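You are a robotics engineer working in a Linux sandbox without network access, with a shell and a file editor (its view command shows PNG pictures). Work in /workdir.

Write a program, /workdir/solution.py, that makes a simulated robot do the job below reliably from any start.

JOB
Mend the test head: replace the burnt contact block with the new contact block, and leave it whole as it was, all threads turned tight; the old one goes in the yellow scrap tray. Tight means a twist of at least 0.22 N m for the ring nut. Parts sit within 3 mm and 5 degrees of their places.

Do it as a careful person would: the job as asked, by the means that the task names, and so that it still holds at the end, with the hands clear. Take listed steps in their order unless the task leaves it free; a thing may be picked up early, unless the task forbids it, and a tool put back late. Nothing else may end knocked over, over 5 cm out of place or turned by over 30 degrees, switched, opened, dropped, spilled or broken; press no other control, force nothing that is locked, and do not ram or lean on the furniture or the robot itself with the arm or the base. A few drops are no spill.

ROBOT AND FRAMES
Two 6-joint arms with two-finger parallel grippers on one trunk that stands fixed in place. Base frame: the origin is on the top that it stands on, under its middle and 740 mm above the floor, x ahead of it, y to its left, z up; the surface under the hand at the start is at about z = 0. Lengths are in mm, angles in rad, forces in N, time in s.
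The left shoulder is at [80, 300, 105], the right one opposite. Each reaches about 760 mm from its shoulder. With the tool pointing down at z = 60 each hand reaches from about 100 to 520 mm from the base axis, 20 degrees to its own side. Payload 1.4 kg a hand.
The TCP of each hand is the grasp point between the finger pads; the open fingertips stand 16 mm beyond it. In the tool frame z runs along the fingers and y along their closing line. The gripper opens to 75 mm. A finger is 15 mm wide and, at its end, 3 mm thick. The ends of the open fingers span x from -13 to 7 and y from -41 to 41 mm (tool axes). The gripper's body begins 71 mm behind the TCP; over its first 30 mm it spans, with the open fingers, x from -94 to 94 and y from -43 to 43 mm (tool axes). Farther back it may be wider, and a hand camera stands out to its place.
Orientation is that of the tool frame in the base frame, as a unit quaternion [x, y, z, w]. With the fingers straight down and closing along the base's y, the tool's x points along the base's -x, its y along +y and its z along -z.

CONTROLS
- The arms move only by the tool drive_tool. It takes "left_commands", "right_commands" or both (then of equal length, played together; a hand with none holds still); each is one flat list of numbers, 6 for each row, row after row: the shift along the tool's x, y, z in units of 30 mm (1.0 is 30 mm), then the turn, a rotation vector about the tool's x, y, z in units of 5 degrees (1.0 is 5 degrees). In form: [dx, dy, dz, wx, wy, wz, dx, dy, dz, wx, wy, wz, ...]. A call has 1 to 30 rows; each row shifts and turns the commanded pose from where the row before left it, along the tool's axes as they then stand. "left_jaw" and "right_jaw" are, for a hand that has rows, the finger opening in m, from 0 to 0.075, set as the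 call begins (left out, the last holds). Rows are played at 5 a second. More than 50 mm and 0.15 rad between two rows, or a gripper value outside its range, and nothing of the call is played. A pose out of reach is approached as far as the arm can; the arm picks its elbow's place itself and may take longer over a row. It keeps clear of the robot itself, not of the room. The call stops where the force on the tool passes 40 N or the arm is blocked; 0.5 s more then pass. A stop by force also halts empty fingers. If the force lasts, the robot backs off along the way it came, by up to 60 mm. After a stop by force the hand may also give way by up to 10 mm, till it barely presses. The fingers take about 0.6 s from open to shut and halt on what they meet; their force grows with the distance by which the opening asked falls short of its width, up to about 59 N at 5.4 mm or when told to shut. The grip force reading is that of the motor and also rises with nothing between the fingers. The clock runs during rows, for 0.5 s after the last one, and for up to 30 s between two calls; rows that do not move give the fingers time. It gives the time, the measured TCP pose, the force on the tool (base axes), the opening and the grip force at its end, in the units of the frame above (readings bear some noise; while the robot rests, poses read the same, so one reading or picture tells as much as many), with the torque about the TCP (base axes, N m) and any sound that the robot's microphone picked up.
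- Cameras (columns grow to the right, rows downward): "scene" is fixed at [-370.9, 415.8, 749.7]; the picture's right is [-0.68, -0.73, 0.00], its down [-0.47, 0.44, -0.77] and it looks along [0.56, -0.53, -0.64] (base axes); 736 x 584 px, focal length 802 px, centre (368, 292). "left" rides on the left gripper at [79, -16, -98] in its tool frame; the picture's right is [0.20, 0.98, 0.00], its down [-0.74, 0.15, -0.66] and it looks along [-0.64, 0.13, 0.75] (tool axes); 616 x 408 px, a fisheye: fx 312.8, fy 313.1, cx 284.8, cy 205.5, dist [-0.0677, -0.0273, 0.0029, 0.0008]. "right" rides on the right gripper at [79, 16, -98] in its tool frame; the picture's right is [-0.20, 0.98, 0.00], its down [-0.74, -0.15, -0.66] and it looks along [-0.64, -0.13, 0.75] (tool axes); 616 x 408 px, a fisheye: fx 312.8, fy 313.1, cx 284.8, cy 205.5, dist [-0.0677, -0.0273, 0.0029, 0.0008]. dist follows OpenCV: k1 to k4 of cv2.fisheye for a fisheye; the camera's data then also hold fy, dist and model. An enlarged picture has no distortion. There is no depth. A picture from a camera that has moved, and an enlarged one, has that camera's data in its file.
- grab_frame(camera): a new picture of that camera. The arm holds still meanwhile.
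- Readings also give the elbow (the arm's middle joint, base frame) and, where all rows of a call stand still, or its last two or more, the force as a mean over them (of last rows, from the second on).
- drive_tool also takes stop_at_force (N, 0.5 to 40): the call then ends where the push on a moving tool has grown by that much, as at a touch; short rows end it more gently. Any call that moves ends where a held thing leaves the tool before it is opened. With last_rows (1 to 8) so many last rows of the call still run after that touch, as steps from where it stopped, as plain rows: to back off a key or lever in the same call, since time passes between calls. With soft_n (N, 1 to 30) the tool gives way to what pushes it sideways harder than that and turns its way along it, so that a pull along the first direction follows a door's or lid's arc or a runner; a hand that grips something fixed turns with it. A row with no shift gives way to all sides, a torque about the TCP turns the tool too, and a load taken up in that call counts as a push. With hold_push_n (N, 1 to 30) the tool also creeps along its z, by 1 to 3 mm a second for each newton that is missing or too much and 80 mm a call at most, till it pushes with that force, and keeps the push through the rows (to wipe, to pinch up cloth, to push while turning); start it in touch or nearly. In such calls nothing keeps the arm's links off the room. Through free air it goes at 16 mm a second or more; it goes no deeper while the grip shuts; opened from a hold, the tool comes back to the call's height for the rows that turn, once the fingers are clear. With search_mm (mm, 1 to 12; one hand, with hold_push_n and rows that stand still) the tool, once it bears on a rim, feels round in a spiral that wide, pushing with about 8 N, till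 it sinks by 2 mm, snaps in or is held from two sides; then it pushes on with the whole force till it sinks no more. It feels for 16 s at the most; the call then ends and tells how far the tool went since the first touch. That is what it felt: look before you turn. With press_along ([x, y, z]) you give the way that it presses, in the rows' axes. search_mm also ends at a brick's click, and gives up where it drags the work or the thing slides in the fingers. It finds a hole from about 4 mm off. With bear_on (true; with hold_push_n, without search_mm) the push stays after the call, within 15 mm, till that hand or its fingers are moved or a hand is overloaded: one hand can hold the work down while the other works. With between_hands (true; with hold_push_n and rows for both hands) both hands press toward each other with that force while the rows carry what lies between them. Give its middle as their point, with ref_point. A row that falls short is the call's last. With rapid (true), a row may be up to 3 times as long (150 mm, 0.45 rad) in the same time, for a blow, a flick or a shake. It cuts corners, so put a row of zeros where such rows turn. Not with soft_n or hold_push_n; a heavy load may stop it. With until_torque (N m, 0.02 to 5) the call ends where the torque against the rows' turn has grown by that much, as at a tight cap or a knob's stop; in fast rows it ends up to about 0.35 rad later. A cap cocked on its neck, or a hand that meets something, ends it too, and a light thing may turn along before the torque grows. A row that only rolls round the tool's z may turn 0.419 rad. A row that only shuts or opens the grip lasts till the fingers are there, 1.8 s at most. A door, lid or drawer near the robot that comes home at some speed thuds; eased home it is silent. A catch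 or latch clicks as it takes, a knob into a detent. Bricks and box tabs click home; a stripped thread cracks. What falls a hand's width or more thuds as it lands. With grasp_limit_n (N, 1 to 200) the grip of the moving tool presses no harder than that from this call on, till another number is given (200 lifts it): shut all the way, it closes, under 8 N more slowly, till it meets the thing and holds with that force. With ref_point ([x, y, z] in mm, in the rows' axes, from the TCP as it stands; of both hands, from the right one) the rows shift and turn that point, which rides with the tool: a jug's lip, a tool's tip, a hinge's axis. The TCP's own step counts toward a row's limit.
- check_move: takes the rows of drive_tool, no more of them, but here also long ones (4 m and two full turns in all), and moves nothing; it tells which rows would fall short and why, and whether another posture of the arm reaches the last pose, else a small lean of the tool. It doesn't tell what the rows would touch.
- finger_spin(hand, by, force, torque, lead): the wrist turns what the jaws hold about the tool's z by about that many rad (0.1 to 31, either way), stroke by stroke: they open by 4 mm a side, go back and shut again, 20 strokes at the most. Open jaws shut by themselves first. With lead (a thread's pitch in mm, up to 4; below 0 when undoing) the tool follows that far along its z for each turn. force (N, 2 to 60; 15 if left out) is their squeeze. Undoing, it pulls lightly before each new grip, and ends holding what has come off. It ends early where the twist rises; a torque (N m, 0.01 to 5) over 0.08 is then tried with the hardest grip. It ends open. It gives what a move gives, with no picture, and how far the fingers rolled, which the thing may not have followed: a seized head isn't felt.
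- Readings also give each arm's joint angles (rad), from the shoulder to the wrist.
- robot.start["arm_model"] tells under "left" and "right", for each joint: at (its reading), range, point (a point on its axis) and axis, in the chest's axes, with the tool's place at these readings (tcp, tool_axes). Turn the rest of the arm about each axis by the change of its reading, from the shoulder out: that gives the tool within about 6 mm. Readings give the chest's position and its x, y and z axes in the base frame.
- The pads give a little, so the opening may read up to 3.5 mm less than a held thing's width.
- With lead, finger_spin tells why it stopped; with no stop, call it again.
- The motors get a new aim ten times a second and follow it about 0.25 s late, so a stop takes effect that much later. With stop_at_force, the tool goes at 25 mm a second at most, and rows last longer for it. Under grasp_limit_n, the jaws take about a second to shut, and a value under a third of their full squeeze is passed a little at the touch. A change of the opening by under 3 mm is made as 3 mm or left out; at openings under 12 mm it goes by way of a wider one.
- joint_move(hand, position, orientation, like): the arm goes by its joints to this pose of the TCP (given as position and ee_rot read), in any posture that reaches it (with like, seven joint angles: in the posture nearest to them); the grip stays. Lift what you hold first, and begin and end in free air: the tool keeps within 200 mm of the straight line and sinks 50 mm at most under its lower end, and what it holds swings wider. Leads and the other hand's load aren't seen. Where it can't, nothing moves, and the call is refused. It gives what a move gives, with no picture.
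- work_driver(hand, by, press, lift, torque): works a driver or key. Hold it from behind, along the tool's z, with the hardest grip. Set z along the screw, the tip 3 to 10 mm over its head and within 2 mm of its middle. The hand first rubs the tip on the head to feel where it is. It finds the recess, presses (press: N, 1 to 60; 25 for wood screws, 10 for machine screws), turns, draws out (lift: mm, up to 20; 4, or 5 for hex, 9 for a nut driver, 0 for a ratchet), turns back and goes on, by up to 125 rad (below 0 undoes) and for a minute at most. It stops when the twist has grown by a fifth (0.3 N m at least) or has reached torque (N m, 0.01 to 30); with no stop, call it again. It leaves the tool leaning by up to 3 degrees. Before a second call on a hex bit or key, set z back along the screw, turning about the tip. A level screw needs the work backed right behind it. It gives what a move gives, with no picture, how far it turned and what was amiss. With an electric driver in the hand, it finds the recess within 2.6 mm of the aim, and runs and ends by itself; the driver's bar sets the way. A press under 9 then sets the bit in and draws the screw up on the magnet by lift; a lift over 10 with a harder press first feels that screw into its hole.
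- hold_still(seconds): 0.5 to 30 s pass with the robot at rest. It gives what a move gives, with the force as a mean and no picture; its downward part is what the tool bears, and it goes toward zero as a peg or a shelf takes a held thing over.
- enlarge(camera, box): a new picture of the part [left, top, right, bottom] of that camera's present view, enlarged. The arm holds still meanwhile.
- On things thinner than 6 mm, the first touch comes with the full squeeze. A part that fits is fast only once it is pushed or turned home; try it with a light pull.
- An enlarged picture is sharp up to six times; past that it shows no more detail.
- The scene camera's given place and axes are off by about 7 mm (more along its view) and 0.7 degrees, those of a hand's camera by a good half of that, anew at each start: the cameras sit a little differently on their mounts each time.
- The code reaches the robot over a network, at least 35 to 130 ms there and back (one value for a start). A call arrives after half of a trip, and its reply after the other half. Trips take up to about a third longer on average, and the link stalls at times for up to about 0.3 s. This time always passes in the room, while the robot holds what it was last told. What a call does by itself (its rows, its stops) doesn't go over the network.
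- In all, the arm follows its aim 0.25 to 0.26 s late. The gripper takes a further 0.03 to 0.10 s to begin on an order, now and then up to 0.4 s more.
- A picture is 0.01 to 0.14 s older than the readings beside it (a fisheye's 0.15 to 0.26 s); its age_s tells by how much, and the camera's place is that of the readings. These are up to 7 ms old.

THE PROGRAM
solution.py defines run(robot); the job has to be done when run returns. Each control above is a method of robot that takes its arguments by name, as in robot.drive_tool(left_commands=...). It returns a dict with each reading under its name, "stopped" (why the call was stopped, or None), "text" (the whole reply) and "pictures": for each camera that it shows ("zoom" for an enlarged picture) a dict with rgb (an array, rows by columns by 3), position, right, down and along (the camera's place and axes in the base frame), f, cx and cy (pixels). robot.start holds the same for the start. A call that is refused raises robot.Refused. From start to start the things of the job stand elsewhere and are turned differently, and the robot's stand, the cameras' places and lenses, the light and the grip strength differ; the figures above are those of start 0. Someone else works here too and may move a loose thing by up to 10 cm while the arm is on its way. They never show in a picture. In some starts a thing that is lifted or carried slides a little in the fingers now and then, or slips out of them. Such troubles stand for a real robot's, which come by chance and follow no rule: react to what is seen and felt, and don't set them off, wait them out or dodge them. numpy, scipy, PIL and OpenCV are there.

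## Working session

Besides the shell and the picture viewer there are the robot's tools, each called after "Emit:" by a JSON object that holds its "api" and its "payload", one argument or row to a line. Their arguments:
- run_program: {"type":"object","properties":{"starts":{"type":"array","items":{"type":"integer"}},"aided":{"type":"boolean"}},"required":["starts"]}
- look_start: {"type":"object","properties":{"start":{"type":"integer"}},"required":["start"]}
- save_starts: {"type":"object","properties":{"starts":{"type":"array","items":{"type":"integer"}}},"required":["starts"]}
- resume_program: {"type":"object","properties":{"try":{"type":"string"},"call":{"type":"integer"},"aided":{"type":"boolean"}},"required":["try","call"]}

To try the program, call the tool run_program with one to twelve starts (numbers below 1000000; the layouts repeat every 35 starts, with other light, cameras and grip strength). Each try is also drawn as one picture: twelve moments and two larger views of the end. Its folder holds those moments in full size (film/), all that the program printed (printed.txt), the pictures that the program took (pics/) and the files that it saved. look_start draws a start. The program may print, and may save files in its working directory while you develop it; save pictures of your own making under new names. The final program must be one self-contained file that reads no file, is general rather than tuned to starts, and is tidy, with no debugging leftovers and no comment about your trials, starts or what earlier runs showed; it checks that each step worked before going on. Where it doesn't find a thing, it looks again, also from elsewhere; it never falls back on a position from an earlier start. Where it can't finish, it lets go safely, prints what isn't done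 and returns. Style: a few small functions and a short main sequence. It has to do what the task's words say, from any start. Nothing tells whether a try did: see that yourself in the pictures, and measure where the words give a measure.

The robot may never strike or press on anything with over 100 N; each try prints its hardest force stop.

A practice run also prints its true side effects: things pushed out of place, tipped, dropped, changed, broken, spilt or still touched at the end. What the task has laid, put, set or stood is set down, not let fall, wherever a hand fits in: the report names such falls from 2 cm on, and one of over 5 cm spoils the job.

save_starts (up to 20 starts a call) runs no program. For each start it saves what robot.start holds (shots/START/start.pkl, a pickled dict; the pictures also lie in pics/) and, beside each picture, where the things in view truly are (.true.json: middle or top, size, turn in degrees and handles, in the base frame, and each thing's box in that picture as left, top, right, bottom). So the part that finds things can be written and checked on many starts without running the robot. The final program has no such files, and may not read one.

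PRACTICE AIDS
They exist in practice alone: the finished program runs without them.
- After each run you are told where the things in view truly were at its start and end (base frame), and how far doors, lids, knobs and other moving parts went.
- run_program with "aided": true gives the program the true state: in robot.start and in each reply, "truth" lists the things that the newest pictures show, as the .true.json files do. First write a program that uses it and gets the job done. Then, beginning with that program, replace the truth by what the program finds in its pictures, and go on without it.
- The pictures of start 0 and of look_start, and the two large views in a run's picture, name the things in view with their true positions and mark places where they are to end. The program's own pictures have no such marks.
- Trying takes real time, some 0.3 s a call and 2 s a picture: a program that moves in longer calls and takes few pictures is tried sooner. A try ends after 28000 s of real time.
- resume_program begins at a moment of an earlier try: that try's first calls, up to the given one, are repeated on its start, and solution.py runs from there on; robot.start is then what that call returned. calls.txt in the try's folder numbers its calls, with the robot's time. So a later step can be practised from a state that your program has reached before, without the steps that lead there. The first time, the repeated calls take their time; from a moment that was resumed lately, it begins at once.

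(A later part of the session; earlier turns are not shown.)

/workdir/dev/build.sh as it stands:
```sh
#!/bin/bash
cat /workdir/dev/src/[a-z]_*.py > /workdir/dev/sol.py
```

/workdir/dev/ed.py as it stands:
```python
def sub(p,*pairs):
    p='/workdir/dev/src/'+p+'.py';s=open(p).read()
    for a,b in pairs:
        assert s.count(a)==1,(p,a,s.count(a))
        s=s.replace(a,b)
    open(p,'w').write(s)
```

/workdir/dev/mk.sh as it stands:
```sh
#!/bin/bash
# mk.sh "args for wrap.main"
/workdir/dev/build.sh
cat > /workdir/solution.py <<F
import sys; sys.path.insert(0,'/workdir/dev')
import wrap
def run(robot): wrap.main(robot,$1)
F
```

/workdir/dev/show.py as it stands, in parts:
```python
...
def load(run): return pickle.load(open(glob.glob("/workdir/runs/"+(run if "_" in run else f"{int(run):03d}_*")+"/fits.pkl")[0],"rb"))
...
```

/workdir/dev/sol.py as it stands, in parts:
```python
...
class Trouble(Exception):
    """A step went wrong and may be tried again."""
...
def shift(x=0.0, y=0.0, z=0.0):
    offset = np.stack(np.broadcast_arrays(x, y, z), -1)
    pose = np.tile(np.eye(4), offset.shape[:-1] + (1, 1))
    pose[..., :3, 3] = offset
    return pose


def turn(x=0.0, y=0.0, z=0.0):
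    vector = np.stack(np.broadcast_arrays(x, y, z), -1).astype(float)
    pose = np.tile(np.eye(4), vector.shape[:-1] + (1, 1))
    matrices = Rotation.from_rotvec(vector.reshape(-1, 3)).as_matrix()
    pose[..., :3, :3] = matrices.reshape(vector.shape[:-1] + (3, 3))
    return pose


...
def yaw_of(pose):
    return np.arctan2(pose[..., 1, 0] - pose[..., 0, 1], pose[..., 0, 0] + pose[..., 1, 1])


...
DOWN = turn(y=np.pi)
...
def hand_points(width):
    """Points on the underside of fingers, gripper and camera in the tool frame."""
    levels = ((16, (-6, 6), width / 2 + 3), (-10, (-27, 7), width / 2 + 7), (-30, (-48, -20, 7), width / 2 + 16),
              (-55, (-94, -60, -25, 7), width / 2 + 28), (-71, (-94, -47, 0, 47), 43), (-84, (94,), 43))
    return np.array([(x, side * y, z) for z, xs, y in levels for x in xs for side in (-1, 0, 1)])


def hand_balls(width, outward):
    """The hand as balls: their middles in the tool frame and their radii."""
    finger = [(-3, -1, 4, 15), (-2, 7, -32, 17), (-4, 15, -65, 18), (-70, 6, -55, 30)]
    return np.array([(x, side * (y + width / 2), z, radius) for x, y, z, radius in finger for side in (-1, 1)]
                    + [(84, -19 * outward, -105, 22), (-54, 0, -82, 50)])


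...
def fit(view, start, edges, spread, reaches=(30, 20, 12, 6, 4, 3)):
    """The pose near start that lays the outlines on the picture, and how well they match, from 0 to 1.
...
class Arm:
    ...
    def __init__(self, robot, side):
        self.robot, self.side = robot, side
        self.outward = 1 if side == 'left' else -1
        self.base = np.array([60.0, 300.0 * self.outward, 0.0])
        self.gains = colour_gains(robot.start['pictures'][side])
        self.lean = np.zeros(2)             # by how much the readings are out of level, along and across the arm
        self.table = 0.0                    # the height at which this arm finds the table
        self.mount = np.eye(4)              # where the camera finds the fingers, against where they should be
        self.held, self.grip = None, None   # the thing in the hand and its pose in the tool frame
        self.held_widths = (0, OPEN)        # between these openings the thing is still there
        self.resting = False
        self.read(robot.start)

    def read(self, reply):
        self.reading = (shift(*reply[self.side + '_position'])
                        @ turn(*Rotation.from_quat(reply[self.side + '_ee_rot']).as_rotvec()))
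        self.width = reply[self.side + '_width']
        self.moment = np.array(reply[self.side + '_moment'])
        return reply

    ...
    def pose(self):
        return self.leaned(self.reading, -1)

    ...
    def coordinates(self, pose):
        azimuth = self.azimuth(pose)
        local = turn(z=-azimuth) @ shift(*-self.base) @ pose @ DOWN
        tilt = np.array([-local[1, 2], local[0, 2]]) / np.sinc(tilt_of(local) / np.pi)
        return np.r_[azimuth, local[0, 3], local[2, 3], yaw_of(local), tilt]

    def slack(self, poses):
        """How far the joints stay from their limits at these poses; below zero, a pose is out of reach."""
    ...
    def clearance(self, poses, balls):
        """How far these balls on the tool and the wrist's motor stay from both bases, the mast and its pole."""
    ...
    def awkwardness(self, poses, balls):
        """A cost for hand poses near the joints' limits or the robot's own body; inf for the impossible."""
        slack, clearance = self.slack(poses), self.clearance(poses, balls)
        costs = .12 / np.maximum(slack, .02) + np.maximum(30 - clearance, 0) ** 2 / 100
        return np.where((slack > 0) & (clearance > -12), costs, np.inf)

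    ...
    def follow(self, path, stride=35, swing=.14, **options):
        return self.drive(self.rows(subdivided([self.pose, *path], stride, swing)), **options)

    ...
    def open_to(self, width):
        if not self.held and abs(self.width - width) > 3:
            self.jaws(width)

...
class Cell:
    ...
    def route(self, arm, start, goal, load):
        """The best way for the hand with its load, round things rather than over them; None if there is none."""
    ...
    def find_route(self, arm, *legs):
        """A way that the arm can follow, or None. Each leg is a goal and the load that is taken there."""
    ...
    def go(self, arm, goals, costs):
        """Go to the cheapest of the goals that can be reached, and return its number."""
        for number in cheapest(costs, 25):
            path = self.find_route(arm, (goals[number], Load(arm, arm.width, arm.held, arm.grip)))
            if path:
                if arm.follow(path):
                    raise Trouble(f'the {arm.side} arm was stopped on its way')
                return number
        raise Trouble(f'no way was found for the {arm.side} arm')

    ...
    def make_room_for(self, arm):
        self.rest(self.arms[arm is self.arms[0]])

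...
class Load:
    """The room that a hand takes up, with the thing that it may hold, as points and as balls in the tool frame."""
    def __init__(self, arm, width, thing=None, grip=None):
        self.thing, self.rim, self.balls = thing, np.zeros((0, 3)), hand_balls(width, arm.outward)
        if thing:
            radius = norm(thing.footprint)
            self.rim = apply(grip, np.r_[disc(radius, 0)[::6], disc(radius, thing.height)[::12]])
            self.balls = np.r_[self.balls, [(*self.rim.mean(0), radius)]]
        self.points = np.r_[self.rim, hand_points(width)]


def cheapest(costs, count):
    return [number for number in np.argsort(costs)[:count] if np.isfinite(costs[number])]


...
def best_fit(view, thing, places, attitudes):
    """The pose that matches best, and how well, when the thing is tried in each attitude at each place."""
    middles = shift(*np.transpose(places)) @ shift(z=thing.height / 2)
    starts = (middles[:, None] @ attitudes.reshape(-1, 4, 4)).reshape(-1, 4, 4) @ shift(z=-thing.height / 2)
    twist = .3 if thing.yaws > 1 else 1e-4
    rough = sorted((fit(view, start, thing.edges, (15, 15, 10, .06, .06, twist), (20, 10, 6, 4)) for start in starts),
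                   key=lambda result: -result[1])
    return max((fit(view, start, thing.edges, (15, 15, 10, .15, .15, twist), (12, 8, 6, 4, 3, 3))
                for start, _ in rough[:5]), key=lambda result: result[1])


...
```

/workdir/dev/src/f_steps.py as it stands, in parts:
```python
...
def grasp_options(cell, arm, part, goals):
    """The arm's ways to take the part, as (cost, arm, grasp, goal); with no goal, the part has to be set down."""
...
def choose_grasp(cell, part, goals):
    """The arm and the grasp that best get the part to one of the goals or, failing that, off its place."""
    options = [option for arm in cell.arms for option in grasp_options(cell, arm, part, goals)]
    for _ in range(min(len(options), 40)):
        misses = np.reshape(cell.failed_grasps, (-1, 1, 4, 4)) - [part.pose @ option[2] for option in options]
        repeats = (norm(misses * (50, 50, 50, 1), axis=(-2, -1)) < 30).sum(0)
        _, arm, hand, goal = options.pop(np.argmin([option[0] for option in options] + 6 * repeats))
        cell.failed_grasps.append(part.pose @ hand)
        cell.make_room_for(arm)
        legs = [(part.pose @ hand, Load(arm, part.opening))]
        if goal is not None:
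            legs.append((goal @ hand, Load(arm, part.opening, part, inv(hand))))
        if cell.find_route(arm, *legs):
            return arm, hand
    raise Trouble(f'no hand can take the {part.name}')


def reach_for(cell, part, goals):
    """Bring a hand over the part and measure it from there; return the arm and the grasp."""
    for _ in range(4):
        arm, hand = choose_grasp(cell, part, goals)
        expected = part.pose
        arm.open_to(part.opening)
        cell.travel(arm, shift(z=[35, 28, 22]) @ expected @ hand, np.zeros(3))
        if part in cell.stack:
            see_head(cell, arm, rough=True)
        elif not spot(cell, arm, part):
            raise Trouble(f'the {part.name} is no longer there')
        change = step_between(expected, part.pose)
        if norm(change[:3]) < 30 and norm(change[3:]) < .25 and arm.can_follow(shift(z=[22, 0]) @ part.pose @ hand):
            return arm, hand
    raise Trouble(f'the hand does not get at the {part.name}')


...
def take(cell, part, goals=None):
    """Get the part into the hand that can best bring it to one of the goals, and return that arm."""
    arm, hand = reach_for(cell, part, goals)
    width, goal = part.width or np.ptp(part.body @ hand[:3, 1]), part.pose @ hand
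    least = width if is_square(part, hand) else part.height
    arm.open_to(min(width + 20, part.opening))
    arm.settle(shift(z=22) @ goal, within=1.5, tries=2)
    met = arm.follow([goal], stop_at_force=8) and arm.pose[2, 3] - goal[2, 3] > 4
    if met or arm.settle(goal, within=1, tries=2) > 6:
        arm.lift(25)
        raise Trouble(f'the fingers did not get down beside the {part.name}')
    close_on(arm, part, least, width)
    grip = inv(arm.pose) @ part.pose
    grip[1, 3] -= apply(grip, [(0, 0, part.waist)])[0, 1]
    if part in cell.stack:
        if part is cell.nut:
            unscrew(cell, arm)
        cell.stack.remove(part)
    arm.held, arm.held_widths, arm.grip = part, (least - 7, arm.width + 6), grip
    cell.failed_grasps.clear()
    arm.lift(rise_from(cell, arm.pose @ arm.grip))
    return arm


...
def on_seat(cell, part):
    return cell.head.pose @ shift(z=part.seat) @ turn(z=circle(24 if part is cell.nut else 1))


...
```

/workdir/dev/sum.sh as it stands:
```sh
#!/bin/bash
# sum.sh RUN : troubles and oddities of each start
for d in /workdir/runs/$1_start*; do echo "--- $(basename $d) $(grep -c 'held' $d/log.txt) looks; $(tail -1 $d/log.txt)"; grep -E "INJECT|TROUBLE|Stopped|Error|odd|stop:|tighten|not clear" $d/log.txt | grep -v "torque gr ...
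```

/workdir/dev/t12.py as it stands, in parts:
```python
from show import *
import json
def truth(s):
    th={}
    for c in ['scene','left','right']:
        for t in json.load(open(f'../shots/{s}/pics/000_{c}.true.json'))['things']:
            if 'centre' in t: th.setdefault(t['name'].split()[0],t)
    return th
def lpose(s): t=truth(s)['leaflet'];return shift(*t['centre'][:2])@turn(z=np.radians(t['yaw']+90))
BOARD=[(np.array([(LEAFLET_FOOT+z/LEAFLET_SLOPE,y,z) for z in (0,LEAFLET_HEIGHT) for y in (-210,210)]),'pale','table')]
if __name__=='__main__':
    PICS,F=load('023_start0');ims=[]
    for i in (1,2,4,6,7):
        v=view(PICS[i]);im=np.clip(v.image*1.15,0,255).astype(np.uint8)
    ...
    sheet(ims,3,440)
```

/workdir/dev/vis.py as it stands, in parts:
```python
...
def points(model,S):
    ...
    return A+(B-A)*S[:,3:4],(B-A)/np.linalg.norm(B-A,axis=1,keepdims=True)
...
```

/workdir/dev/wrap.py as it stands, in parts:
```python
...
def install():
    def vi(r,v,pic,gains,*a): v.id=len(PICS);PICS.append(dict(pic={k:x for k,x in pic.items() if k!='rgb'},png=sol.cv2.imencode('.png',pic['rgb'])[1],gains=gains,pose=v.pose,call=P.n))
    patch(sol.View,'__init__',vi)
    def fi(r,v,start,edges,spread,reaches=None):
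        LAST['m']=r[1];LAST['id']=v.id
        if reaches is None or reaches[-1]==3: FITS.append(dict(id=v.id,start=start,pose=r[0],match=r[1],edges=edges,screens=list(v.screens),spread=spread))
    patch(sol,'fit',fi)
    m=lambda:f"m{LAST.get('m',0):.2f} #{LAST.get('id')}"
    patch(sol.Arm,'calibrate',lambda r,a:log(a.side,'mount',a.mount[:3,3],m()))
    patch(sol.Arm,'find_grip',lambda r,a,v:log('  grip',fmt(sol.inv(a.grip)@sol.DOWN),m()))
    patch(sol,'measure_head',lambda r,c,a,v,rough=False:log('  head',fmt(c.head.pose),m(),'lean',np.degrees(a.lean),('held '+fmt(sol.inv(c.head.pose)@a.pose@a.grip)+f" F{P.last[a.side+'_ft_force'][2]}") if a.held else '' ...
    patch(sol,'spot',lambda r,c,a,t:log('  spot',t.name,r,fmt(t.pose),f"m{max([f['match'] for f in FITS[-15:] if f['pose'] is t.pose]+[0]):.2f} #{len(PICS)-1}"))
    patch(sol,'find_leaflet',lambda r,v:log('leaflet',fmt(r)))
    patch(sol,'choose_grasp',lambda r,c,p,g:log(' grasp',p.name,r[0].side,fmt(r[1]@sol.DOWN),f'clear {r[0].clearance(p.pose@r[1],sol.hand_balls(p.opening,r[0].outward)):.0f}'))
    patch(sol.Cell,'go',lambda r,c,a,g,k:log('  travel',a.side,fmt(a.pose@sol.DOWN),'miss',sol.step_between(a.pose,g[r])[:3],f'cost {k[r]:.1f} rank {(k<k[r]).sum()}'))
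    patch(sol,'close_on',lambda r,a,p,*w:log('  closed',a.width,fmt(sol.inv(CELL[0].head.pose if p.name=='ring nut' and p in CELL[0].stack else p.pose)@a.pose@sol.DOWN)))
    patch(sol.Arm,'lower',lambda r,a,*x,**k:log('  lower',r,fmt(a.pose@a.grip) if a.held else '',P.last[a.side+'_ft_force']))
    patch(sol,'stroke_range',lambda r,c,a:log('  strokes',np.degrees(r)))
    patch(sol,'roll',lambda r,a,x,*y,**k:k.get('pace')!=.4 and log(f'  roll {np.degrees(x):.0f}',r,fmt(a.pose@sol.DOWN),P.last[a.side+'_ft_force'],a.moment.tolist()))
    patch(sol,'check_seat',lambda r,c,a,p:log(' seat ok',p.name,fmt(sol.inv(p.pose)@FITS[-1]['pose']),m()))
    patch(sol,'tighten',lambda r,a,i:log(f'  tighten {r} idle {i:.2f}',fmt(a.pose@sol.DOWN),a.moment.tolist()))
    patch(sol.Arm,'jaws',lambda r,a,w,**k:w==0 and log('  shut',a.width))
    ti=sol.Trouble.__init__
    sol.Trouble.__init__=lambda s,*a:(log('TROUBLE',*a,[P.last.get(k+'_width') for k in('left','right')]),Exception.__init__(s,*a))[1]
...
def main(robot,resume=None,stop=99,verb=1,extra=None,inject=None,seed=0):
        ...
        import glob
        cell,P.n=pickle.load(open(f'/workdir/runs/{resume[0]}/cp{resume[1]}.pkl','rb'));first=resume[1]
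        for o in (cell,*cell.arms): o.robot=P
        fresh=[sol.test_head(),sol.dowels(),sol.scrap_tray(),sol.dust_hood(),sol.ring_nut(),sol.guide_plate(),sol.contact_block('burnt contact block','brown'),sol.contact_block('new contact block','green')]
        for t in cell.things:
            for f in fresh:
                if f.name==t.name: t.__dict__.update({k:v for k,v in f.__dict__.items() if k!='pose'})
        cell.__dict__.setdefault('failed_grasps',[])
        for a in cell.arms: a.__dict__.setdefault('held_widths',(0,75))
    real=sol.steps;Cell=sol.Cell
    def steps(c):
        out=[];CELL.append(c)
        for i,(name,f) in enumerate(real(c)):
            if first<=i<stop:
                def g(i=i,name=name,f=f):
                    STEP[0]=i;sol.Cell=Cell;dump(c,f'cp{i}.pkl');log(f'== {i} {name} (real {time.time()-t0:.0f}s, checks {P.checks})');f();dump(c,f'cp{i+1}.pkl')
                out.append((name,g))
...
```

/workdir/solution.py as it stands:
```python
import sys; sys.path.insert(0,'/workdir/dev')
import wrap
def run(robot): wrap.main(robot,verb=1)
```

```bash
cd /workdir/dev; ./sum.sh 032 7 130; sed -n '/== 5/,$p' ../runs/032_start33/log.txt | cut -c1-150 | head -40
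```

```text
--- 032_start10 12 looks; [333 463] end real 877s cpu 21s
[291 410]   tighten True idle 0.02 [171.   98.5  70.6] y-45.1 t0.4 [0.42, -0.17, 0.43]
--- 032_start11 12 looks; [407 553] end real 929s cpu 29s
[142 190] TROUBLE the fingers did not close on the burnt contact block [62.3, 54.1]
[365 504]   tighten True idle 0.04 [166.6 -12.2  74.6] y-51.2 t0.4 [0.03, 0.01, 0.46]
--- 032_start12 13 looks; [404 514] end real 946s cpu 22s
[364 470]   tighten True idle 0.06 [176.2 207.5  69.9] y32.9 t0.5 [-0.04, 0.06, 0.45]
--- 032_start17 12 looks; [351 508] end real 920s cpu 21s
[143 209] TROUBLE the fingers did not close on the burnt contact block [62.4, 54.0]
[310 451]   tighten True idle 0.06 [174.5  -3.2  70.9] y-50.4 t0.2 [-0.04, 0.0, 0.52]
--- 032_start24 13 looks; [357 466] end real 846s cpu 22s
[316 420]   tighten True idle 0.04 [ 177.  -202.1   69.4] y62.5 t0.4 [-0.11, -0.17, 0.44]
--- 032_start29 12 looks; [331 430] end real 792s cpu 17s
[290 380]   tighten True idle 0.06 [ 176.  -201.1   68.6] y57.6 t0.3 [-0.09, -0.28, 0.52]
--- 032_start33 0 looks; [639 325] end real 1264s cpu 146s
[144 197] TROUBLE the fingers did not close on the burnt contact block [54.1, 75.0]
[204 272]  {'right hand out of reach, ': "row 1 (row 1: the arm would meet the robot's body; short by 8.0 mm and 0.0 rad)"}
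[205 273]  {'right hand out of reach, ': "row 1 (row 1: the arm would meet the robot's body; short by 6.0 mm and 0.0 rad)"}
[206 274]  {'right hand out of reach, ': "row 1 (row 1: the arm would meet the robot's body; short by 11.0 mm and 0.0 rad)"}
[207 276] TROUBLE the fingers did not get down beside the new contact block [54.2, 54.0]
[264 325] TROUBLE no way was found for the right arm [54.2, 39.8]
[289 325] TROUBLE no way was found for the right arm [54.2, 39.8]
--- 032_start4 13 looks; [340 454] end real 858s cpu 17s
[283 380]  {'left hand out of reach, ': "row 12 (row 12: the arm would meet the robot's body; short by 0.0 mm and 0.035 rad)"}
[300 403]   tighten True idle 0.05 [173.5 195.7  68.1] y-28.1 t0.2 [-0.03, 0.1, 0.45]
--- 032_start5 12 looks; [347 464] end real 837s cpu 18s
[306 416]   tighten True idle 0.03 [179.9 109.4  71.6] y-43.1 t1.1 [-0.03, 0.03, 0.44]
--- 032_start6 12 looks; [394 552] end real 906s cpu 20s
[352 492]   tighten True idle 0.04 [183.1 -57.3  68.5] y76.5 t0.2 [-0.03, 0.15, 0.43]
--- 032_start7 12 looks; [378 528] end real 919s cpu 30s
[140 189] TROUBLE the fingers did not close on the burnt contact block [62.2, 54.0]
[219 298] TROUBLE the guide plate is no longer there [68.2, 49.2]
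[335 475]   tighten True idle 0.06 [166.3  76.7  72.8] y-49.2 t0.7 [0.2, -0.1, 0.46]
--- 032_start9 13 looks; [360 473] end real 887s cpu 20s
[318 418]   tighten True idle 0.03 [182.4 115.   70.2] y-39.4 t0.1 [0.32, -0.2, 0.45]
[175 236] == 5 put on the new contact block (real 442s, checks 28)
[178 243]   travel left [  1.2 184.4  96.8] y-97.0 t1.0 miss [4.  0.3 1.7] cost 1.3 rank 0
[180 244]   spot new contact block True [ 25.9 179.9   9.6] y93.4 t0.4 m0.98 #20
[183 252]   travel left [256.4 431.9 133.9] y33.9 t0.4 miss [ 1.6  2.  -1.1] cost 0.8 rank 0
[194 252]  grasp new contact block right [-2.7  4.7 18.8] y-60.3 t37.4 clear 2
[198 266]   travel right [ 20.1 175.6  65.8] y33.0 t37.5 miss [0.2 0.3 2.9] cost 0.0 rank 0
[200 267]   spot new contact block True [  0.7 186.8  17.9] y95.0 t3.6 m0.82 #21
[204 272]    odd drive_tool {'right hand out of reach, approached as far as the arm can': "row 1 (row 1: the arm would meet the robot's body; short by
[205 273]    odd drive_tool {'right hand out of reach, approached as far as the arm can': "row 1 (row 1: the arm would meet the robot's body; short by
[206 274]    odd drive_tool {'right hand out of reach, approached as far as the arm can': "row 1 (row 1: the arm would meet the robot's body; short by
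[207 276] TROUBLE the fingers did not get down beside the new contact block [54.2, 54.0]
[207 276] Trying again: the fingers did not get down beside the new contact block.
[211 286]   travel right [ 252.1 -434.1  129.9] y-34.6 t0.5 miss [-0.7  2.2 -5.1] cost 0.7 rank 0
[213 292]   travel left [  2.2 190.6 113.6] y-97.5 t0.4 miss [-4.  -1.   0.6] cost 1.2 rank 0
[215 293]   spot new contact block True [ 25.2 180.3   9.3] y92.9 t0.7 m0.96 #22
[219 301]   travel left [252.7 428.2 134.1] y34.2 t0.4 miss [-3.6  3.  -0.9] cost 0.8 rank 0
[226 301]  grasp new contact block right [-4.8  2.8 18.9] y-29.8 t37.9 clear 8
[230 314]   travel right [ 23.4 174.7  73.7] y63.1 t38.4 miss [6.3 0.6 8.4] cost 0.0 rank 0
[232 315]   spot new contact block True [  0.1 188.9  18.4] y96.1 t4.5 m0.61 #23
[238 324]   shut 39.8
[238 324]   closed 39.8 [-2.6  4.1 18.5] y-29.7 t38.2
[264 325] TROUBLE no way was found for the right arm [54.2, 39.8]
[264 325] Trying again: no way was found for the right arm.
[289 325] TROUBLE no way was found for the right arm [54.2, 39.8]
[289 325] Trying again: no way was found for the right arm.
[314 325] TROUBLE no way was found for the right arm [54.2, 39.8]
[314 325] Trying again: no way was found for the right arm.
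[339 325] TROUBLE no way was found for the right arm [54.2, 39.8]
[339 325] Trying again: no way was found for the right arm.
[364 325] TROUBLE no way was found for the right arm [54.2, 39.8]
[364 325] Trying again: no way was found for the right arm.
[389 325] TROUBLE no way was found for the right arm [54.2, 39.8]
[389 325] Trying again: no way was found for the right arm.
[414 325] TROUBLE no way was found for the right arm [54.2, 39.8]
[414 325] Trying again: no way was found for the right arm.
[439 325] TROUBLE no way was found for the right arm [54.2, 39.8]
[439 325] Trying again: no way was found for the right arm.
[464 325] TROUBLE no way was found for the right arm [54.2, 39.8]
[464 325] Trying again: no way was found for the right arm.
[489 325] TROUBLE no way was found for the right arm [54.2, 39.8]
```

```bash
cd /workdir/dev; for s in 11 17 7 33; do grep -B5 -A7 "TROUBLE the fingers did not close" ../runs/032_start$s/log.txt | cut -c1-130 | grep -v Trying; echo; done; grep -B8 -A8 "TROUBLE the guide" ../runs/032_start7/log.txt | cut -c1-130
```

```text
[127 174]   travel left [256.6 432.3 137.8] y34.1 t0.5 miss [2.  1.8 2.8] cost 0.6 rank 0
[129 174]  grasp burnt contact block right [-0.   0.  18.5] y0.0 t0.0 clear 65
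[132 181]   travel right [165.6 -11.4 101. ] y1.7 t0.4 miss [2.6 2.5 0.5] cost 0.0 rank 0
[134 182]   head [175.6  -1.2   0.4] y0.7 t0.0 m0.97 #15 lean [0.3 0.6] 
[141 188]   shut 48.1
[142 190] TROUBLE the fingers did not close on the burnt contact block [62.3, 54.1]
[145 191]  grasp burnt contact block right [-0.  -0.  18.5] y90.0 t0.0 clear 88
[148 198]   travel right [173.7  -2.   97.4] y90.0 t0.5 miss [-0.8 -1.9 -0.5] cost 0.0 rank 0
[150 198]   head [176.9  -0.1   1. ] y0.8 t0.0 m0.88 #16 lean [0.3 0.1] 
[156 205]   shut 23.4
[156 205]   closed 23.4 [ 0.5 -0.5 17.7] y90.1 t0.2
[159 212]   travel right [ 241.6 -261.1   73.6] y-29.0 t0.5 miss [ 1.6 -2.6  1.8] cost 0.2 rank 0

[129 192]   travel left [255.5 431.2 135.8] y33.5 t0.3 miss [0.5 2.1 0.8] cost 0.6 rank 0
[131 192]  grasp burnt contact block right [ 0.   0.  18.5] y-0.0 t0.0 clear 75
[134 200]   travel right [175.   -2.5  97.3] y1.9 t0.4 miss [1.3 1.4 0.2] cost 0.0 rank 0
[136 201]   head [165.7  21.2   2.3] y-1.6 t0.0 m0.98 #15 lean [-1.4 -5. ] 
[142 208]   shut 48.1
[143 209] TROUBLE the fingers did not close on the burnt contact block [62.4, 54.0]
[146 210]  grasp burnt contact block right [ 0.   0.  18.5] y90.0 t0.0 clear 81
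[149 218]   travel right [166.8  18.4  97.4] y88.0 t0.1 miss [-2.8  1.2 -2.4] cost 0.0 rank 0
[151 219]   head [160.3  22.1   4. ] y-1.7 t0.0 m0.82 #16 lean [-0.3 -5.5] 
[159 228]   shut 23.5
[159 228]   closed 23.5 [ 0.7 -0.2 18.7] y90.0 t0.2
[162 235]   travel right [ 260.8 -302.5   72.6] y58.4 t0.2 miss [ 1.1 -3.4 -0.1] cost 0.2 rank 0

[125 173]   travel left [253.7 432.5 137.7] y34.3 t1.1 miss [-0.3  0.1  2.7] cost 0.4 rank 0
[127 173]  grasp burnt contact block right [-0.  -0.  18.5] y-0.0 t0.0 clear 102
[130 181]   travel right [162.3  72.6 103.8] y-2.4 t0.3 miss [1.3 0.8 2.3] cost 0.0 rank 0
[132 182]   head [170.9 101.    4.3] y2.8 t0.0 m1.00 #15 lean [ 1.8 -0.9] 
[139 188]   shut 48.0
[140 189] TROUBLE the fingers did not close on the burnt contact block [62.2, 54.0]
[143 190]  grasp burnt contact block right [-0.   0.  18.5] y180.0 t0.0 clear 59
[147 201]   travel right [171.9  98.5 105.1] y-177.6 t0.4 miss [-0.9 -2.5  3.3] cost 0.0 rank 0
[149 202]   head [170.7 104.5   3.3] y2.8 t0.0 m0.93 #16 lean [ 2. -0.] 
[156 209]   shut 33.2
[156 209]   closed 33.2 [-0.5  0.7 17.3] y179.9 t0.2
[159 215]   travel right [ 177.7 -153.1   73.6] y93.3 t0.4 miss [ 3.6 -1.3  2.3] cost 0.2 rank 0

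[129 180] == 4 scrap the burnt contact block (real 342s, checks 18)
[131 180]  grasp burnt contact block left [-0.  -0.  18.5] y0.0 t0.0 clear 49
[134 188]   travel left [137.4  53.8 104.5] y-2.7 t0.9 miss [1.6 2.7 4.5] cost 0.0 rank 0
[136 189]   head [130.6  60.2   1. ] y-2.7 t0.0 m0.86 #15 lean [0.1 2.5] 
[143 196]   shut 48.1
[144 197] TROUBLE the fingers did not close on the burnt contact block [54.1, 75.0]
[147 198]  grasp burnt contact block left [ 0.   0.  18.5] y-90.0 t0.0 clear 48
[150 207]   travel left [135.2  59.2  98.3] y-91.9 t0.6 miss [ 0.8 -4.6 -0.2] cost 0.0 rank 0
[152 208]   head [134.   58.7   3. ] y-2.6 t0.0 m0.89 #16 lean [0.3 1.9] 
[159 216]   shut 23.2
[159 216]   closed 23.2 [ 0.2  0.7 17.5] y-90.1 t0.4
[162 223]   travel left [ 124.7 -122.1   80.5] y27.7 t1.0 miss [ 3.6 -0.3  9. ] cost 0.9 rank 0

[208 279]   head [161.4  72.3   8.4] y-2.4 t0.0 m0.91 #25 lean [-0.7 -5.4] 
[208 279]  seat ok new contact block [-0.5  0.4 -0.5] y-0.1 t0.5 m0.70 #25
[208 279] == 6 put on the guide plate (real 514s, checks 36)
[211 286]   travel left [298.8 139.7 101.7] y-34.0 t1.1 miss [-0.7  0.3  3.7] cost 0.3 rank 0
[213 287]   spot guide plate True [ 166.3 -140.    24.6] y-170.1 t177.8 m0.92 #26
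[214 287]  grasp guide plate left [-4.7 -4.3 -9.5] y-135.0 t135.0 clear 70
[217 297]   travel left [ 173.9 -134.3   73.7] y-104.8 t45.1 miss [ 2.5 -5.5  4.2] cost 0.0 rank 0
[219 298]   spot guide plate False [ 166.3 -140.    24.6] y-170.1 t177.8 m0.92 #27
[219 298] TROUBLE the guide plate is no longer there [68.2, 49.2]
[219 298] Trying again: the guide plate is no longer there.
[224 309]   travel left [254.2 431.4 131.7] y33.6 t0.1 miss [-0.5  1.2 -3.3] cost 0.5 rank 0
[226 314]   travel right [ 166.3 -139.7  120. ] y56.1 t0.4 miss [ 0.2 -0.2  0.4] cost 0.5 rank 0
[228 315]   spot guide plate False [ 166.3 -140.    24.6] y-170.1 t177.8 m0.00 #28
[230 320]   travel right [ 254.5 -434.3  136.6] y-34.2 t0.7 miss [1.4 1.  1.6] cost 0.7 rank 0
[233 325]   travel left [293.3 148.9  96.9] y-31.7 t0.3 miss [0.  1.  1.9] cost 0.3 rank 0
[235 326]   spot guide plate True [301.7 137.8  -0.2] y149.5 t2.5 m0.84 #30
[237 326]  grasp guide plate left [-0.1 -0.2 18. ] y-120.0 t0.0 clear 168
```

```bash
cd /workdir/dev; cat > t21.py <<'E'
from t7 import *
np.set_printoptions(precision=0)
cell,_=pickle.load(open('../runs/032_start33/cp5.pkl','rb'));part=cell.new_block;part.pose=shift(25.9,179.9,9.6)@turn(z=np.radians(93.4))
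for a in cell.arms:
    a.resting=True
    O=sorted(grasp_options(cell,a,part,on_seat(cell,part)),key=lambda o:o[0])
    cl=lambda h,z:a.clearance(shift(z=z)@part.pose@h,hand_balls(54,a.outward))
    show=lambda c,h,g:print(a.side,f'{c:.1f}',np.degrees(a.coordinates(part.pose@h)[3:]),h[:3,3],f'y{np.degrees(yaw_of(h@DOWN)):.0f} cl {cl(h,0):.0f} {cl(h,25):.0f} {cl(h,45):.0f} sl {a.slack(part.pose@h):.2f} {a.slack(shift(z=45)@part.pose@h):.2f}',g is not None)
    for c,_,h,g in O[:7]: show(c,h,g)
    print()
    for c,_,h,g in sorted(O,key=lambda o:-min(cl(o[2],0),cl(o[2],25)))[:5]: show(c,h,g)
    print()
E
python3 t21.py; sed -n 232,242p ../runs/032_start33/calls.txt | tr '\n' ';'
```

```text
left 14.9 [19.  0. -0.] [ 0.  0. 18.] y180 cl -4 -2 5 sl 0.53 0.33 True
left 42.6 [19.  0. -0.] [ 0.  0. 18.] y180 cl -4 -2 5 sl 0.53 0.33 False
left 42.7 [19. -2.  7.] [-1.  0. 19.] y180 cl -2 -2 6 sl 0.48 0.28 False
left 44.0 [19. -5. 14.] [-2.  0. 20.] y180 cl -1 -1 7 sl 0.42 0.22 False
left 45.1 [-56.  -0.  -0.] [ 0.  0. 18.] y105 cl -2 -2 6 sl 0.51 0.31 False
left 46.2 [-55.   6.   4.] [-0.  1. 19.] y105 cl -1 -1 7 sl 0.48 0.28 False
left 46.4 [18. -2.  7.] [-9.  0. 19.] y180 cl 6 6 13 sl 0.49 0.29 False

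left 65.2 [-37.  22.  30.] [-7. 12. 19.] y120 cl 16 15 21 sl 0.25 0.07 False
left 63.4 [-37.  18.  24.] [-6. 11. 19.] y120 cl 15 15 21 sl 0.31 0.13 False
left 57.4 [-37.  23.  30.] [-7. 12. 19.] y120 cl 15 15 21 sl 0.25 0.07 False
left 55.7 [-37.  18.  24.] [-6. 11. 19.] y120 cl 15 15 21 sl 0.31 0.13 False
left 61.9 [-37.  14.  18.] [-6. 10. 20.] y120 cl 15 15 21 sl 0.38 0.18 False

right 23.5 [89.  0. -0.] [ 0.  0. 18.] y90 cl -10 -8 0 sl 0.06 -0.04 True
right 48.4 [104.   0.   0.] [ 0.  0. 18.] y105 cl -2 -2 6 sl 0.10 0.03 False
right 49.1 [104.  -7.  -2.] [-0.  1. 19.] y105 cl -1 -1 7 sl 0.12 0.06 False
right 50.1 [104. -15.  -4.] [-1.  2. 20.] y105 cl -1 -1 7 sl 0.14 0.08 False
right 50.2 [119.  -7.  -4.] [-1.  1. 19.] y120 cl 5 5 12 sl 0.05 0.05 False
right 50.6 [119.   0.   0.] [ 0.  0. 18.] y120 cl 5 5 12 sl 0.03 0.03 False
right 50.9 [119. -13.  -7.] [-1.  2. 20.] y120 cl 6 6 13 sl 0.08 0.08 False

right 63.7 [-47. -33. -31.] [-10.  10.  18.] y-45 cl 17 18 25 sl 0.34 0.30 False
right 63.8 [-47. -33. -31.] [-10.  10.  18.] y-45 cl 17 18 24 sl 0.34 0.30 False
right 62.5 [-47. -27. -26.] [-10.   9.  19.] y-45 cl 16 16 16 sl 0.30 0.26 False
right 66.4 [-32. -20. -32.] [-12.   7.  19.] y-30 cl 16 17 24 sl 0.34 0.30 False
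right 62.6 [-47. -27. -26.] [-9. 10. 19.] y-45 cl 16 16 16 sl 0.29 0.25 False

232 315.3 s grab_frame;233 317.3 s check_move;234 318.5 s drive_tool;235 319.4 s drive_tool;236 320.9 s drive_tool;237 321.7 s drive_tool;238 323.9 s drive_tool;239 325.3 s drive_tool;240 327.1 s check_move;241 327.4 s check_move;242 327.8 s check_move;
```

```bash
cd /workdir/dev; python3 show.py 032_start33 3 520 20 21 23
```

```text
(no output)
```

View /workdir/dev/m.png

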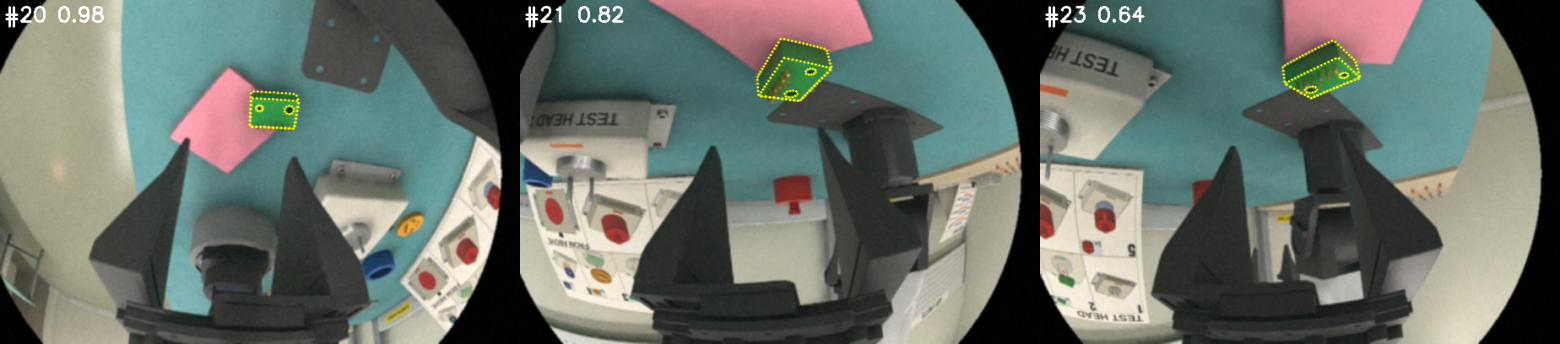

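```bash
cd /workdir/dev; python3 - <<'E'
from ed import sub
sub('c_arm',("np.maximum(30 - clearance, 0) ** 2 / 100","np.interp(clearance, (-12, 4, 12, 30), (36, 14, 3, 0))"))
sub('d_cell',("""        for number in cheapest(costs, 25):
            path = self.find_route(arm, (goals[number], Load(arm, arm.width, arm.held, arm.grip)))
            if path:
                if arm.follow(path):
                    raise Trouble(f'the {arm.side} arm was stopped on its way')
                return number
        raise Trouble""","""        load = Load(arm, arm.width, arm.held, arm.grip)
        while np.isfinite(costs).any():
            for number in cheapest(costs, 20):
                path = self.find_route(arm, (goals[number], load))
                if path:
                    arm.trail = path[-5::-3][:3]
                    if arm.follow(path):
                        raise Trouble(f'the {arm.side} arm was stopped on its way')
                    return number
            if not arm.trail:
                break
            arm.follow(self.route(arm, arm.pose, shift(z=load.overhang) @ arm.trail.pop(0), load) or [arm.pose])
        raise Trouble"""),
('''        """Go to the cheapest of the goals that can be reached, and return its number."""''','''        """Go to the cheapest of the goals that can be reached, and return its number.

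        Where none can, the hand backs out along the way it came and tries from there.
        """'''),
("""        self.points = np.r_[self.rim, hand_points(width)]
""","""        self.points = np.r_[self.rim, hand_points(width)]
        self.overhang = self.points[:, 2].max() - hand_points(width)[:, 2].max()
"""))
sub('c_arm',("        self.resting = False\n        self.read(robot.start)","        self.trail = []                     # poses by which the hand has come, the latest first\n        self.resting = False\n        self.read(robot.start)"))
sub('e_find',("""    twist = .3 if thing.yaws > 1 else 1e-4
    rough = sorted((fit(view, start, thing.edges, (15, 15, 10, .06, .06, twist), (20, 10, 6, 4)) for start in starts),
                   key=lambda result: -result[1])
    return max((fit(view, start, thing.edges, (15, 15, 10, .15, .15, twist), (12, 8, 6, 4, 3, 3))
                for start, _ in rough[:5]), key=lambda result: result[1])
""","""    for tilt, reaches in ((.06, (20, 10, 6, 4)), (.15, (12, 8, 6, 4, 3, 3))):
        spread = (15, 15, 10, tilt, tilt, .3 if thing.yaws > 1 else 1e-4)
        poses, matches = map(np.array, zip(*(fit(view, start, thing.edges, spread, reaches) for start in starts)))
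        matches -= norm(poses[:, :3, 3] - thing.pose[:3, 3], axis=1) / 1200
        starts = poses[cheapest(-matches, 5)]
    return starts[0], matches.max()
"""),
('''    """The pose that matches best, and how well, when the thing is tried in each attitude at each place."""''','''    """Try the thing in each attitude at each place; return the best pose and its match, less the farther off it is."""'''))
sub('f_steps',("""        cell.make_room_for(arm)
        legs = [""","""        cell.make_room_for(arm)
        arm.open_to(part.opening)
        legs = ["""),("""        expected = part.pose
        arm.open_to(part.opening)
""","""        expected = part.pose
"""),
("""    least = width if""","""    if part in cell.stack and not part.width:       # the boss under a block is wider than the block
        goal = shift(z=2) @ goal
    least = width if"""))
s=open('wrap.py').read()
s=s.replace("a.__dict__.setdefault('held_widths',(0,75))","a.__dict__.setdefault('held_widths',(0,75));a.__dict__.setdefault('trail',[])")
s=s.replace("""f"m{max([f['match'] for f in FITS[-15:] if f['pose'] is t.pose]+[0]):.2f} #""","""f"m{max([f['match'] for f in FITS[-15:] if (f['pose']==t.pose).all()]+[0]):.2f} #""")
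open('wrap.py','w').write(s)
E
./mk.sh "resume=('032_start33',5),stop=6,verb=2"
```

```text
(no output)
```

Emit:
{"api": "resume_program", "payload": {
  "try": "032_start33",
  "call": 175
}}

```text
start 33: the program ran to its end; ended at 371 s after 106 calls; force stops 0; side effects: none; picture: runs/033_start33/film.png
truly, at the start (base frame, mm): new contact block middle [9.0, 174.0, 18.0], turned 6.0 degrees; dust hood middle [125.0, 50.0, 66.0], turned -90.0 degrees; yellow scrap tray top [133.0, -136.0, 4.0], turned -90.0 degrees; nest plate middle [405.0, -390.0, 9.0], turned -95.0 degrees; leaflet middle [441.0, 39.0, 133.0], turned -72.0 degrees; yellow scrap tray middle [133.0, -136.0, 11.0], turned -90.0 degrees
truly, at the end (base frame, mm): new contact block middle [125.0, 50.0, 54.0], turned -89.0 degrees; guide plate middle [255.0, 34.0, 6.0], turned -57.0 degrees; dust hood middle [319.0, 361.0, 32.0], turned 93.0 degrees; ring nut middle [256.0, -69.0, 16.0], turned 69.0 degrees; nest plate middle [405.0, -390.0, 9.0], turned -95.0 degrees; yellow scrap tray middle [133.0, -136.0, 11.0], turned -90.0 degrees; antistatic pad middle [-23.0, 151.0, 4.0], turned -123.0 degrees; leaflet middle [441.0, 39.0, 133.0], turned -72.0 degrees
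The test head is mended.
```

```bash
cd /workdir/dev; cat ../runs/033_start33/log.txt | cut -c1-170 | head -60
```

```text
[175 0] == 5 put on the new contact block (real 0s, checks 0)
[178 243]   travel left [  1.1 184.7  96.7] y-97.2 t1.2 miss [3.8 0.4 1.6] cost 1.9 rank 0
[180 244]   spot new contact block True [ 25.8 179.8   9.3] y93.4 t0.7 m0.96 #0
[181 244]    check: left hand would fall short: row 6, 7, 8 (row 6: the arm would meet the robot's body; short by 6.0 mm and 0.017 rad; no clear posture reaches the last 
[183 252]   travel left [255.6 432.6 134.8] y34.1 t0.7 miss [ 1.3  1.  -0.2] cost 0.8 rank 0
[186 256]   travel right [ 254.8 -434.7  134.2] y-34.4 t0.3 miss [ 1.8  1.2 -0.8] cost 0.7 rank 0
[187 256]    check: left hand would fall short: row 16, 17, 18, 19, 20 (row 16: the arm would meet the robot's body; short by 8.0 mm and 0.07 rad; another posture of the 
[188 256]    check: left hand would fall short: row 12, 13, 14, 15, 16, 17, 18, 19, 20 (row 12: the arm would meet the robot's body; short by 12.0 mm and 0.087 rad; no cl
[189 256]  grasp new contact block left [-9.2  0.  18.9] y180.0 t7.5 clear 6
[191 263]   travel left [ 28.8 169.7  65.9] y-86.3 t6.0 miss [ 1.  -2.3  2.7] cost 0.0 rank 0
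[193 264]   spot new contact block True [ 22.6 183.9  11.4] y93.6 t0.3 m0.92 #1
[194 264]    check: left hand would fall short: row 1 (row 1: the arm would meet the robot's body; short by 5.0 mm and 0.017 rad; another posture of the arm reaches the l
[195 264]    check: left hand would fall short: row 6, 7, 8 (row 6: the arm would meet the robot's body; short by 12.0 mm and 0.052 rad; no clear posture reaches the last
[196 264]    check: left hand would fall short: row 4, 5, 6, 7, 8, 9, 10, 11, 12, 13, 14, 15, 16, 17 (row 4: the arm would meet the robot's body; short by 22.0 mm and 0.2
[197 264]    check: left hand would fall short: row 3, 4, 5, 6, 7, 8, 9, 10, 11, 12, 13, 14 (row 3: the arm would meet the robot's body; short by 16.0 mm and 0.157 rad; n
[198 264]    check: left hand would fall short: row 3, 4, 5, 6, 7, 8, 9, 10, 11, 12, 13, 14 (row 3: the arm would meet the robot's body; short by 7.0 mm and 0.087 rad; no
[200 272]   travel left [251.4 432.7 134.4] y34.7 t0.5 miss [-2.1 -1.5 -0.6] cost 0.8 rank 0
[201 272]  grasp new contact block right [-10.8   6.2  19.4] y-29.7 t30.0 clear 12
[204 282]   travel right [ 15.3 174.6  67.5] y64.4 t30.3 miss [ 1.8 -2.5  1.1] cost 0.0 rank 0
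[206 283]   spot new contact block True [  0.7 188.   17.2] y94.5 t4.0 m0.80 #2
[213 292]   shut 40.1
[213 292]   closed 40.1 [-10.8   6.9  20.3] y-29.5 t30.0
[215 293]    check: right hand would fall short: row 4, 5, 6, 7, 8, 9, 10, 11, 12, 13, 14, 15, 16, 17, 18, 19, 20, 21, 22, 23 (row 4: the arm would meet the robot's body;
[216 293]    check: right hand would fall short: row 4, 5, 7, 8, 9, 10, 11, 12, 13, 14, 15, 16, 17, 22 (row 4: the arm would meet the robot's body; short by 8.0 mm and 0.
[217 293]    check: right hand would fall short: row 4, 5, 6, 7, 8, 9, 10, 11, 12, 13, 14, 15, 16, 17, 20, 21, 22, 23 (row 4: the arm would meet the robot's body; short b
[218 293]    check: right hand would fall short: row 4, 5, 7, 8, 9, 10, 11, 12, 13, 14, 15, 16, 17, 18 (row 4: the arm would meet the robot's body; short by 9.0 mm and 0.
[219 293]    check: right hand would fall short: row 5, 6, 7, 8, 9, 10, 11, 12, 13, 14, 15, 16, 17, 18, 19, 20, 21, 22, 23 (row 5: the arm would meet the robot's body; sh
[220 293]    check: right hand would fall short: row 5, 6, 7, 8, 9, 10, 11, 12, 13, 14, 15, 16, 17, 18, 19, 20, 21, 22, 23, 24 (row 5: the arm would meet the robot's body
[221 293]    check: right hand would fall short: row 4, 5, 8, 9, 10, 11, 12, 13, 14, 15, 16, 17, 18, 19, 20, 21 (row 4: the arm would meet the robot's body; short by 16.0
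[222 293]    check: right hand would fall short: row 4, 6, 7, 8, 9, 10, 11, 12, 13, 14, 15, 16, 17, 18, 19, 20, 21, 22, 23, 24 (row 4: the arm would meet the robot's body
[223 293]    check: right hand would fall short: row 4, 5, 6, 7, 8, 9, 10, 11, 12, 13, 14, 15, 16, 17, 18, 19, 20, 21, 22, 23, 24 (row 4: the arm would meet the robot's b
[224 293]    check: right hand would fall short: row 5, 6, 7, 8, 9, 10, 11, 12, 13, 14, 15, 16, 17 (row 5: the arm would meet the robot's body; short by 8.0 mm and 0.0 ra
[225 293]    check: right hand would fall short: row 4, 5, 6, 7, 8, 9, 10, 11, 12, 13, 14, 15, 16, 17, 18, 20, 21, 22, 23, 24 (row 4: the arm would meet the robot's body;
[226 293]    check: right hand would fall short: row 4, 5, 7, 8, 9, 10, 11, 12, 13, 14, 15, 16, 17, 18, 19, 20, 21, 22 (row 4: the arm would meet the robot's body; short 
[227 293]    check: right hand would fall short: row 4, 5, 6, 7, 8, 9, 10, 11, 12, 13, 14, 15, 16, 17, 18, 19, 20, 21, 22, 23 (row 4: the arm would meet the robot's body;
[228 293]    check: right hand would fall short: row 5, 6, 7, 8, 9, 10, 11, 12, 13, 14, 15, 16, 17, 18, 19, 20, 21, 22, 23 (row 5: the arm would meet the robot's body; sh
[229 293]    check: right hand would fall short: row 5, 6, 7, 8, 9, 10, 11, 12, 13, 14, 15, 16, 17, 18, 19, 20, 21, 22, 23, 24, 25 (row 5: the arm would meet the robot's 
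[230 293]    check: right hand would fall short: row 7, 8, 9, 10, 11, 12, 13, 14, 15, 16, 17, 18, 19, 20, 21, 22, 23, 24, 25 (row 7: the arm would meet the robot's body; 
[231 293]    check: right hand would fall short: row 4, 5, 7, 8, 9, 10, 11, 12, 13, 14, 15, 16, 17, 18, 19, 20, 21, 22 (row 4: the arm would meet the robot's body; short 
[232 293]    check: right hand would fall short: row 4, 5, 7, 8, 9, 10, 11, 12, 13, 14, 15, 16, 17, 18, 19 (row 4: the arm would meet the robot's body; short by 8.0 mm an
[233 293]    check: right hand would fall short: row 4, 5, 6, 7, 8, 9, 10, 11, 12, 13, 14, 15, 16, 17, 18, 19, 20, 21, 22, 23, 24, 25 (row 4: the arm would meet the robot
[234 293]    check: right hand would fall short: row 4, 5, 6, 8, 9, 10, 11, 12, 13, 14, 15, 16, 17, 18, 19, 21 (row 4: the arm would meet the robot's body; short by 13.0 
[237 312]   travel right [ 297.9 -192.1   52.5] y64.0 t33.9 miss [2.9 2.4 0.6] cost 4.7 rank 0
[239 313]   grip [-11.1   6.4  20.3] y-29.5 t30.0 m0.27 #3
[241 316]    stop: stopped in row 2 (right hand): the force on the tool changed by as much as was asked; the commanded pose now lies on the row's line, as far 
[241 316]   lower True [ 299.5 -179.3    0.6] y94.5 t4.3 [-0.2, 0.1, 0.3]
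[246 323]   travel right [ 299.6 -180.7   99.5] y26.5 t0.6 miss [-0.5  1.3  3.9] cost 0.4 rank 0
[248 324]   spot new contact block True [ 299.5 -180.8   -2.2] y96.1 t2.5 m1.00 #4
[251 327]  grasp new contact block right [ 0.1 -0.1 18.7] y-0.0 t0.0 clear 145
[253 332]   travel right [ 300.8 -182.9   50.5] y95.4 t2.0 miss [-1.7  1.5 -1. ] cost 0.0 rank 0
[255 333]   spot new contact block True [ 297.  -180.8   -0.8] y96.1 t1.7 m1.00 #5
[262 340]   shut 33.2
[262 340]   closed 33.2 [ 0.1  0.2 17.9] y-0.1 t0.3
[265 349]   travel right [136.3  55.9 109. ] y-2.4 t0.9 miss [2.4 2.6 4.1] cost 0.5 rank 0
[267 350]   grip [ 1.4  0.1 18. ] y0.1 t3.2 m0.92 #6
[267 350]   head [120.1  57.2   2.7] y-0.6 t0.0 m0.90 #6 lean [-0.4 -2.2] held [13.7 -1.7 88.5] y-2.0 t3.8 F-0.5
[270 353]   grip [ 1.6 -0.1 18.4] y0.4 t0.7 m0.96 #7
[270 353]   head [120.6  57.6   3.7] y-0.8 t0.0 m0.95 #7 lean [ 0.3 -2.5] held [ 0.1  3.3 69.9] y-0.5 t4.4 F0.4
[273 357]   grip [ 1.8  0.2 18.5] y0.4 t0.8 m1.00 #8
[273 357]   head [120.1  57.5   3.3] y-0.8 t0.0 m0.92 #8 lean [ 0.3 -2.4] held [ 1.1 -0.5 59.3] y0.3 t0.4 F0.6
```

```bash
cd /workdir/dev; ./mk.sh "verb=1,inject=(.06,.06,1),seed=0"
```

```text
(no output)
```

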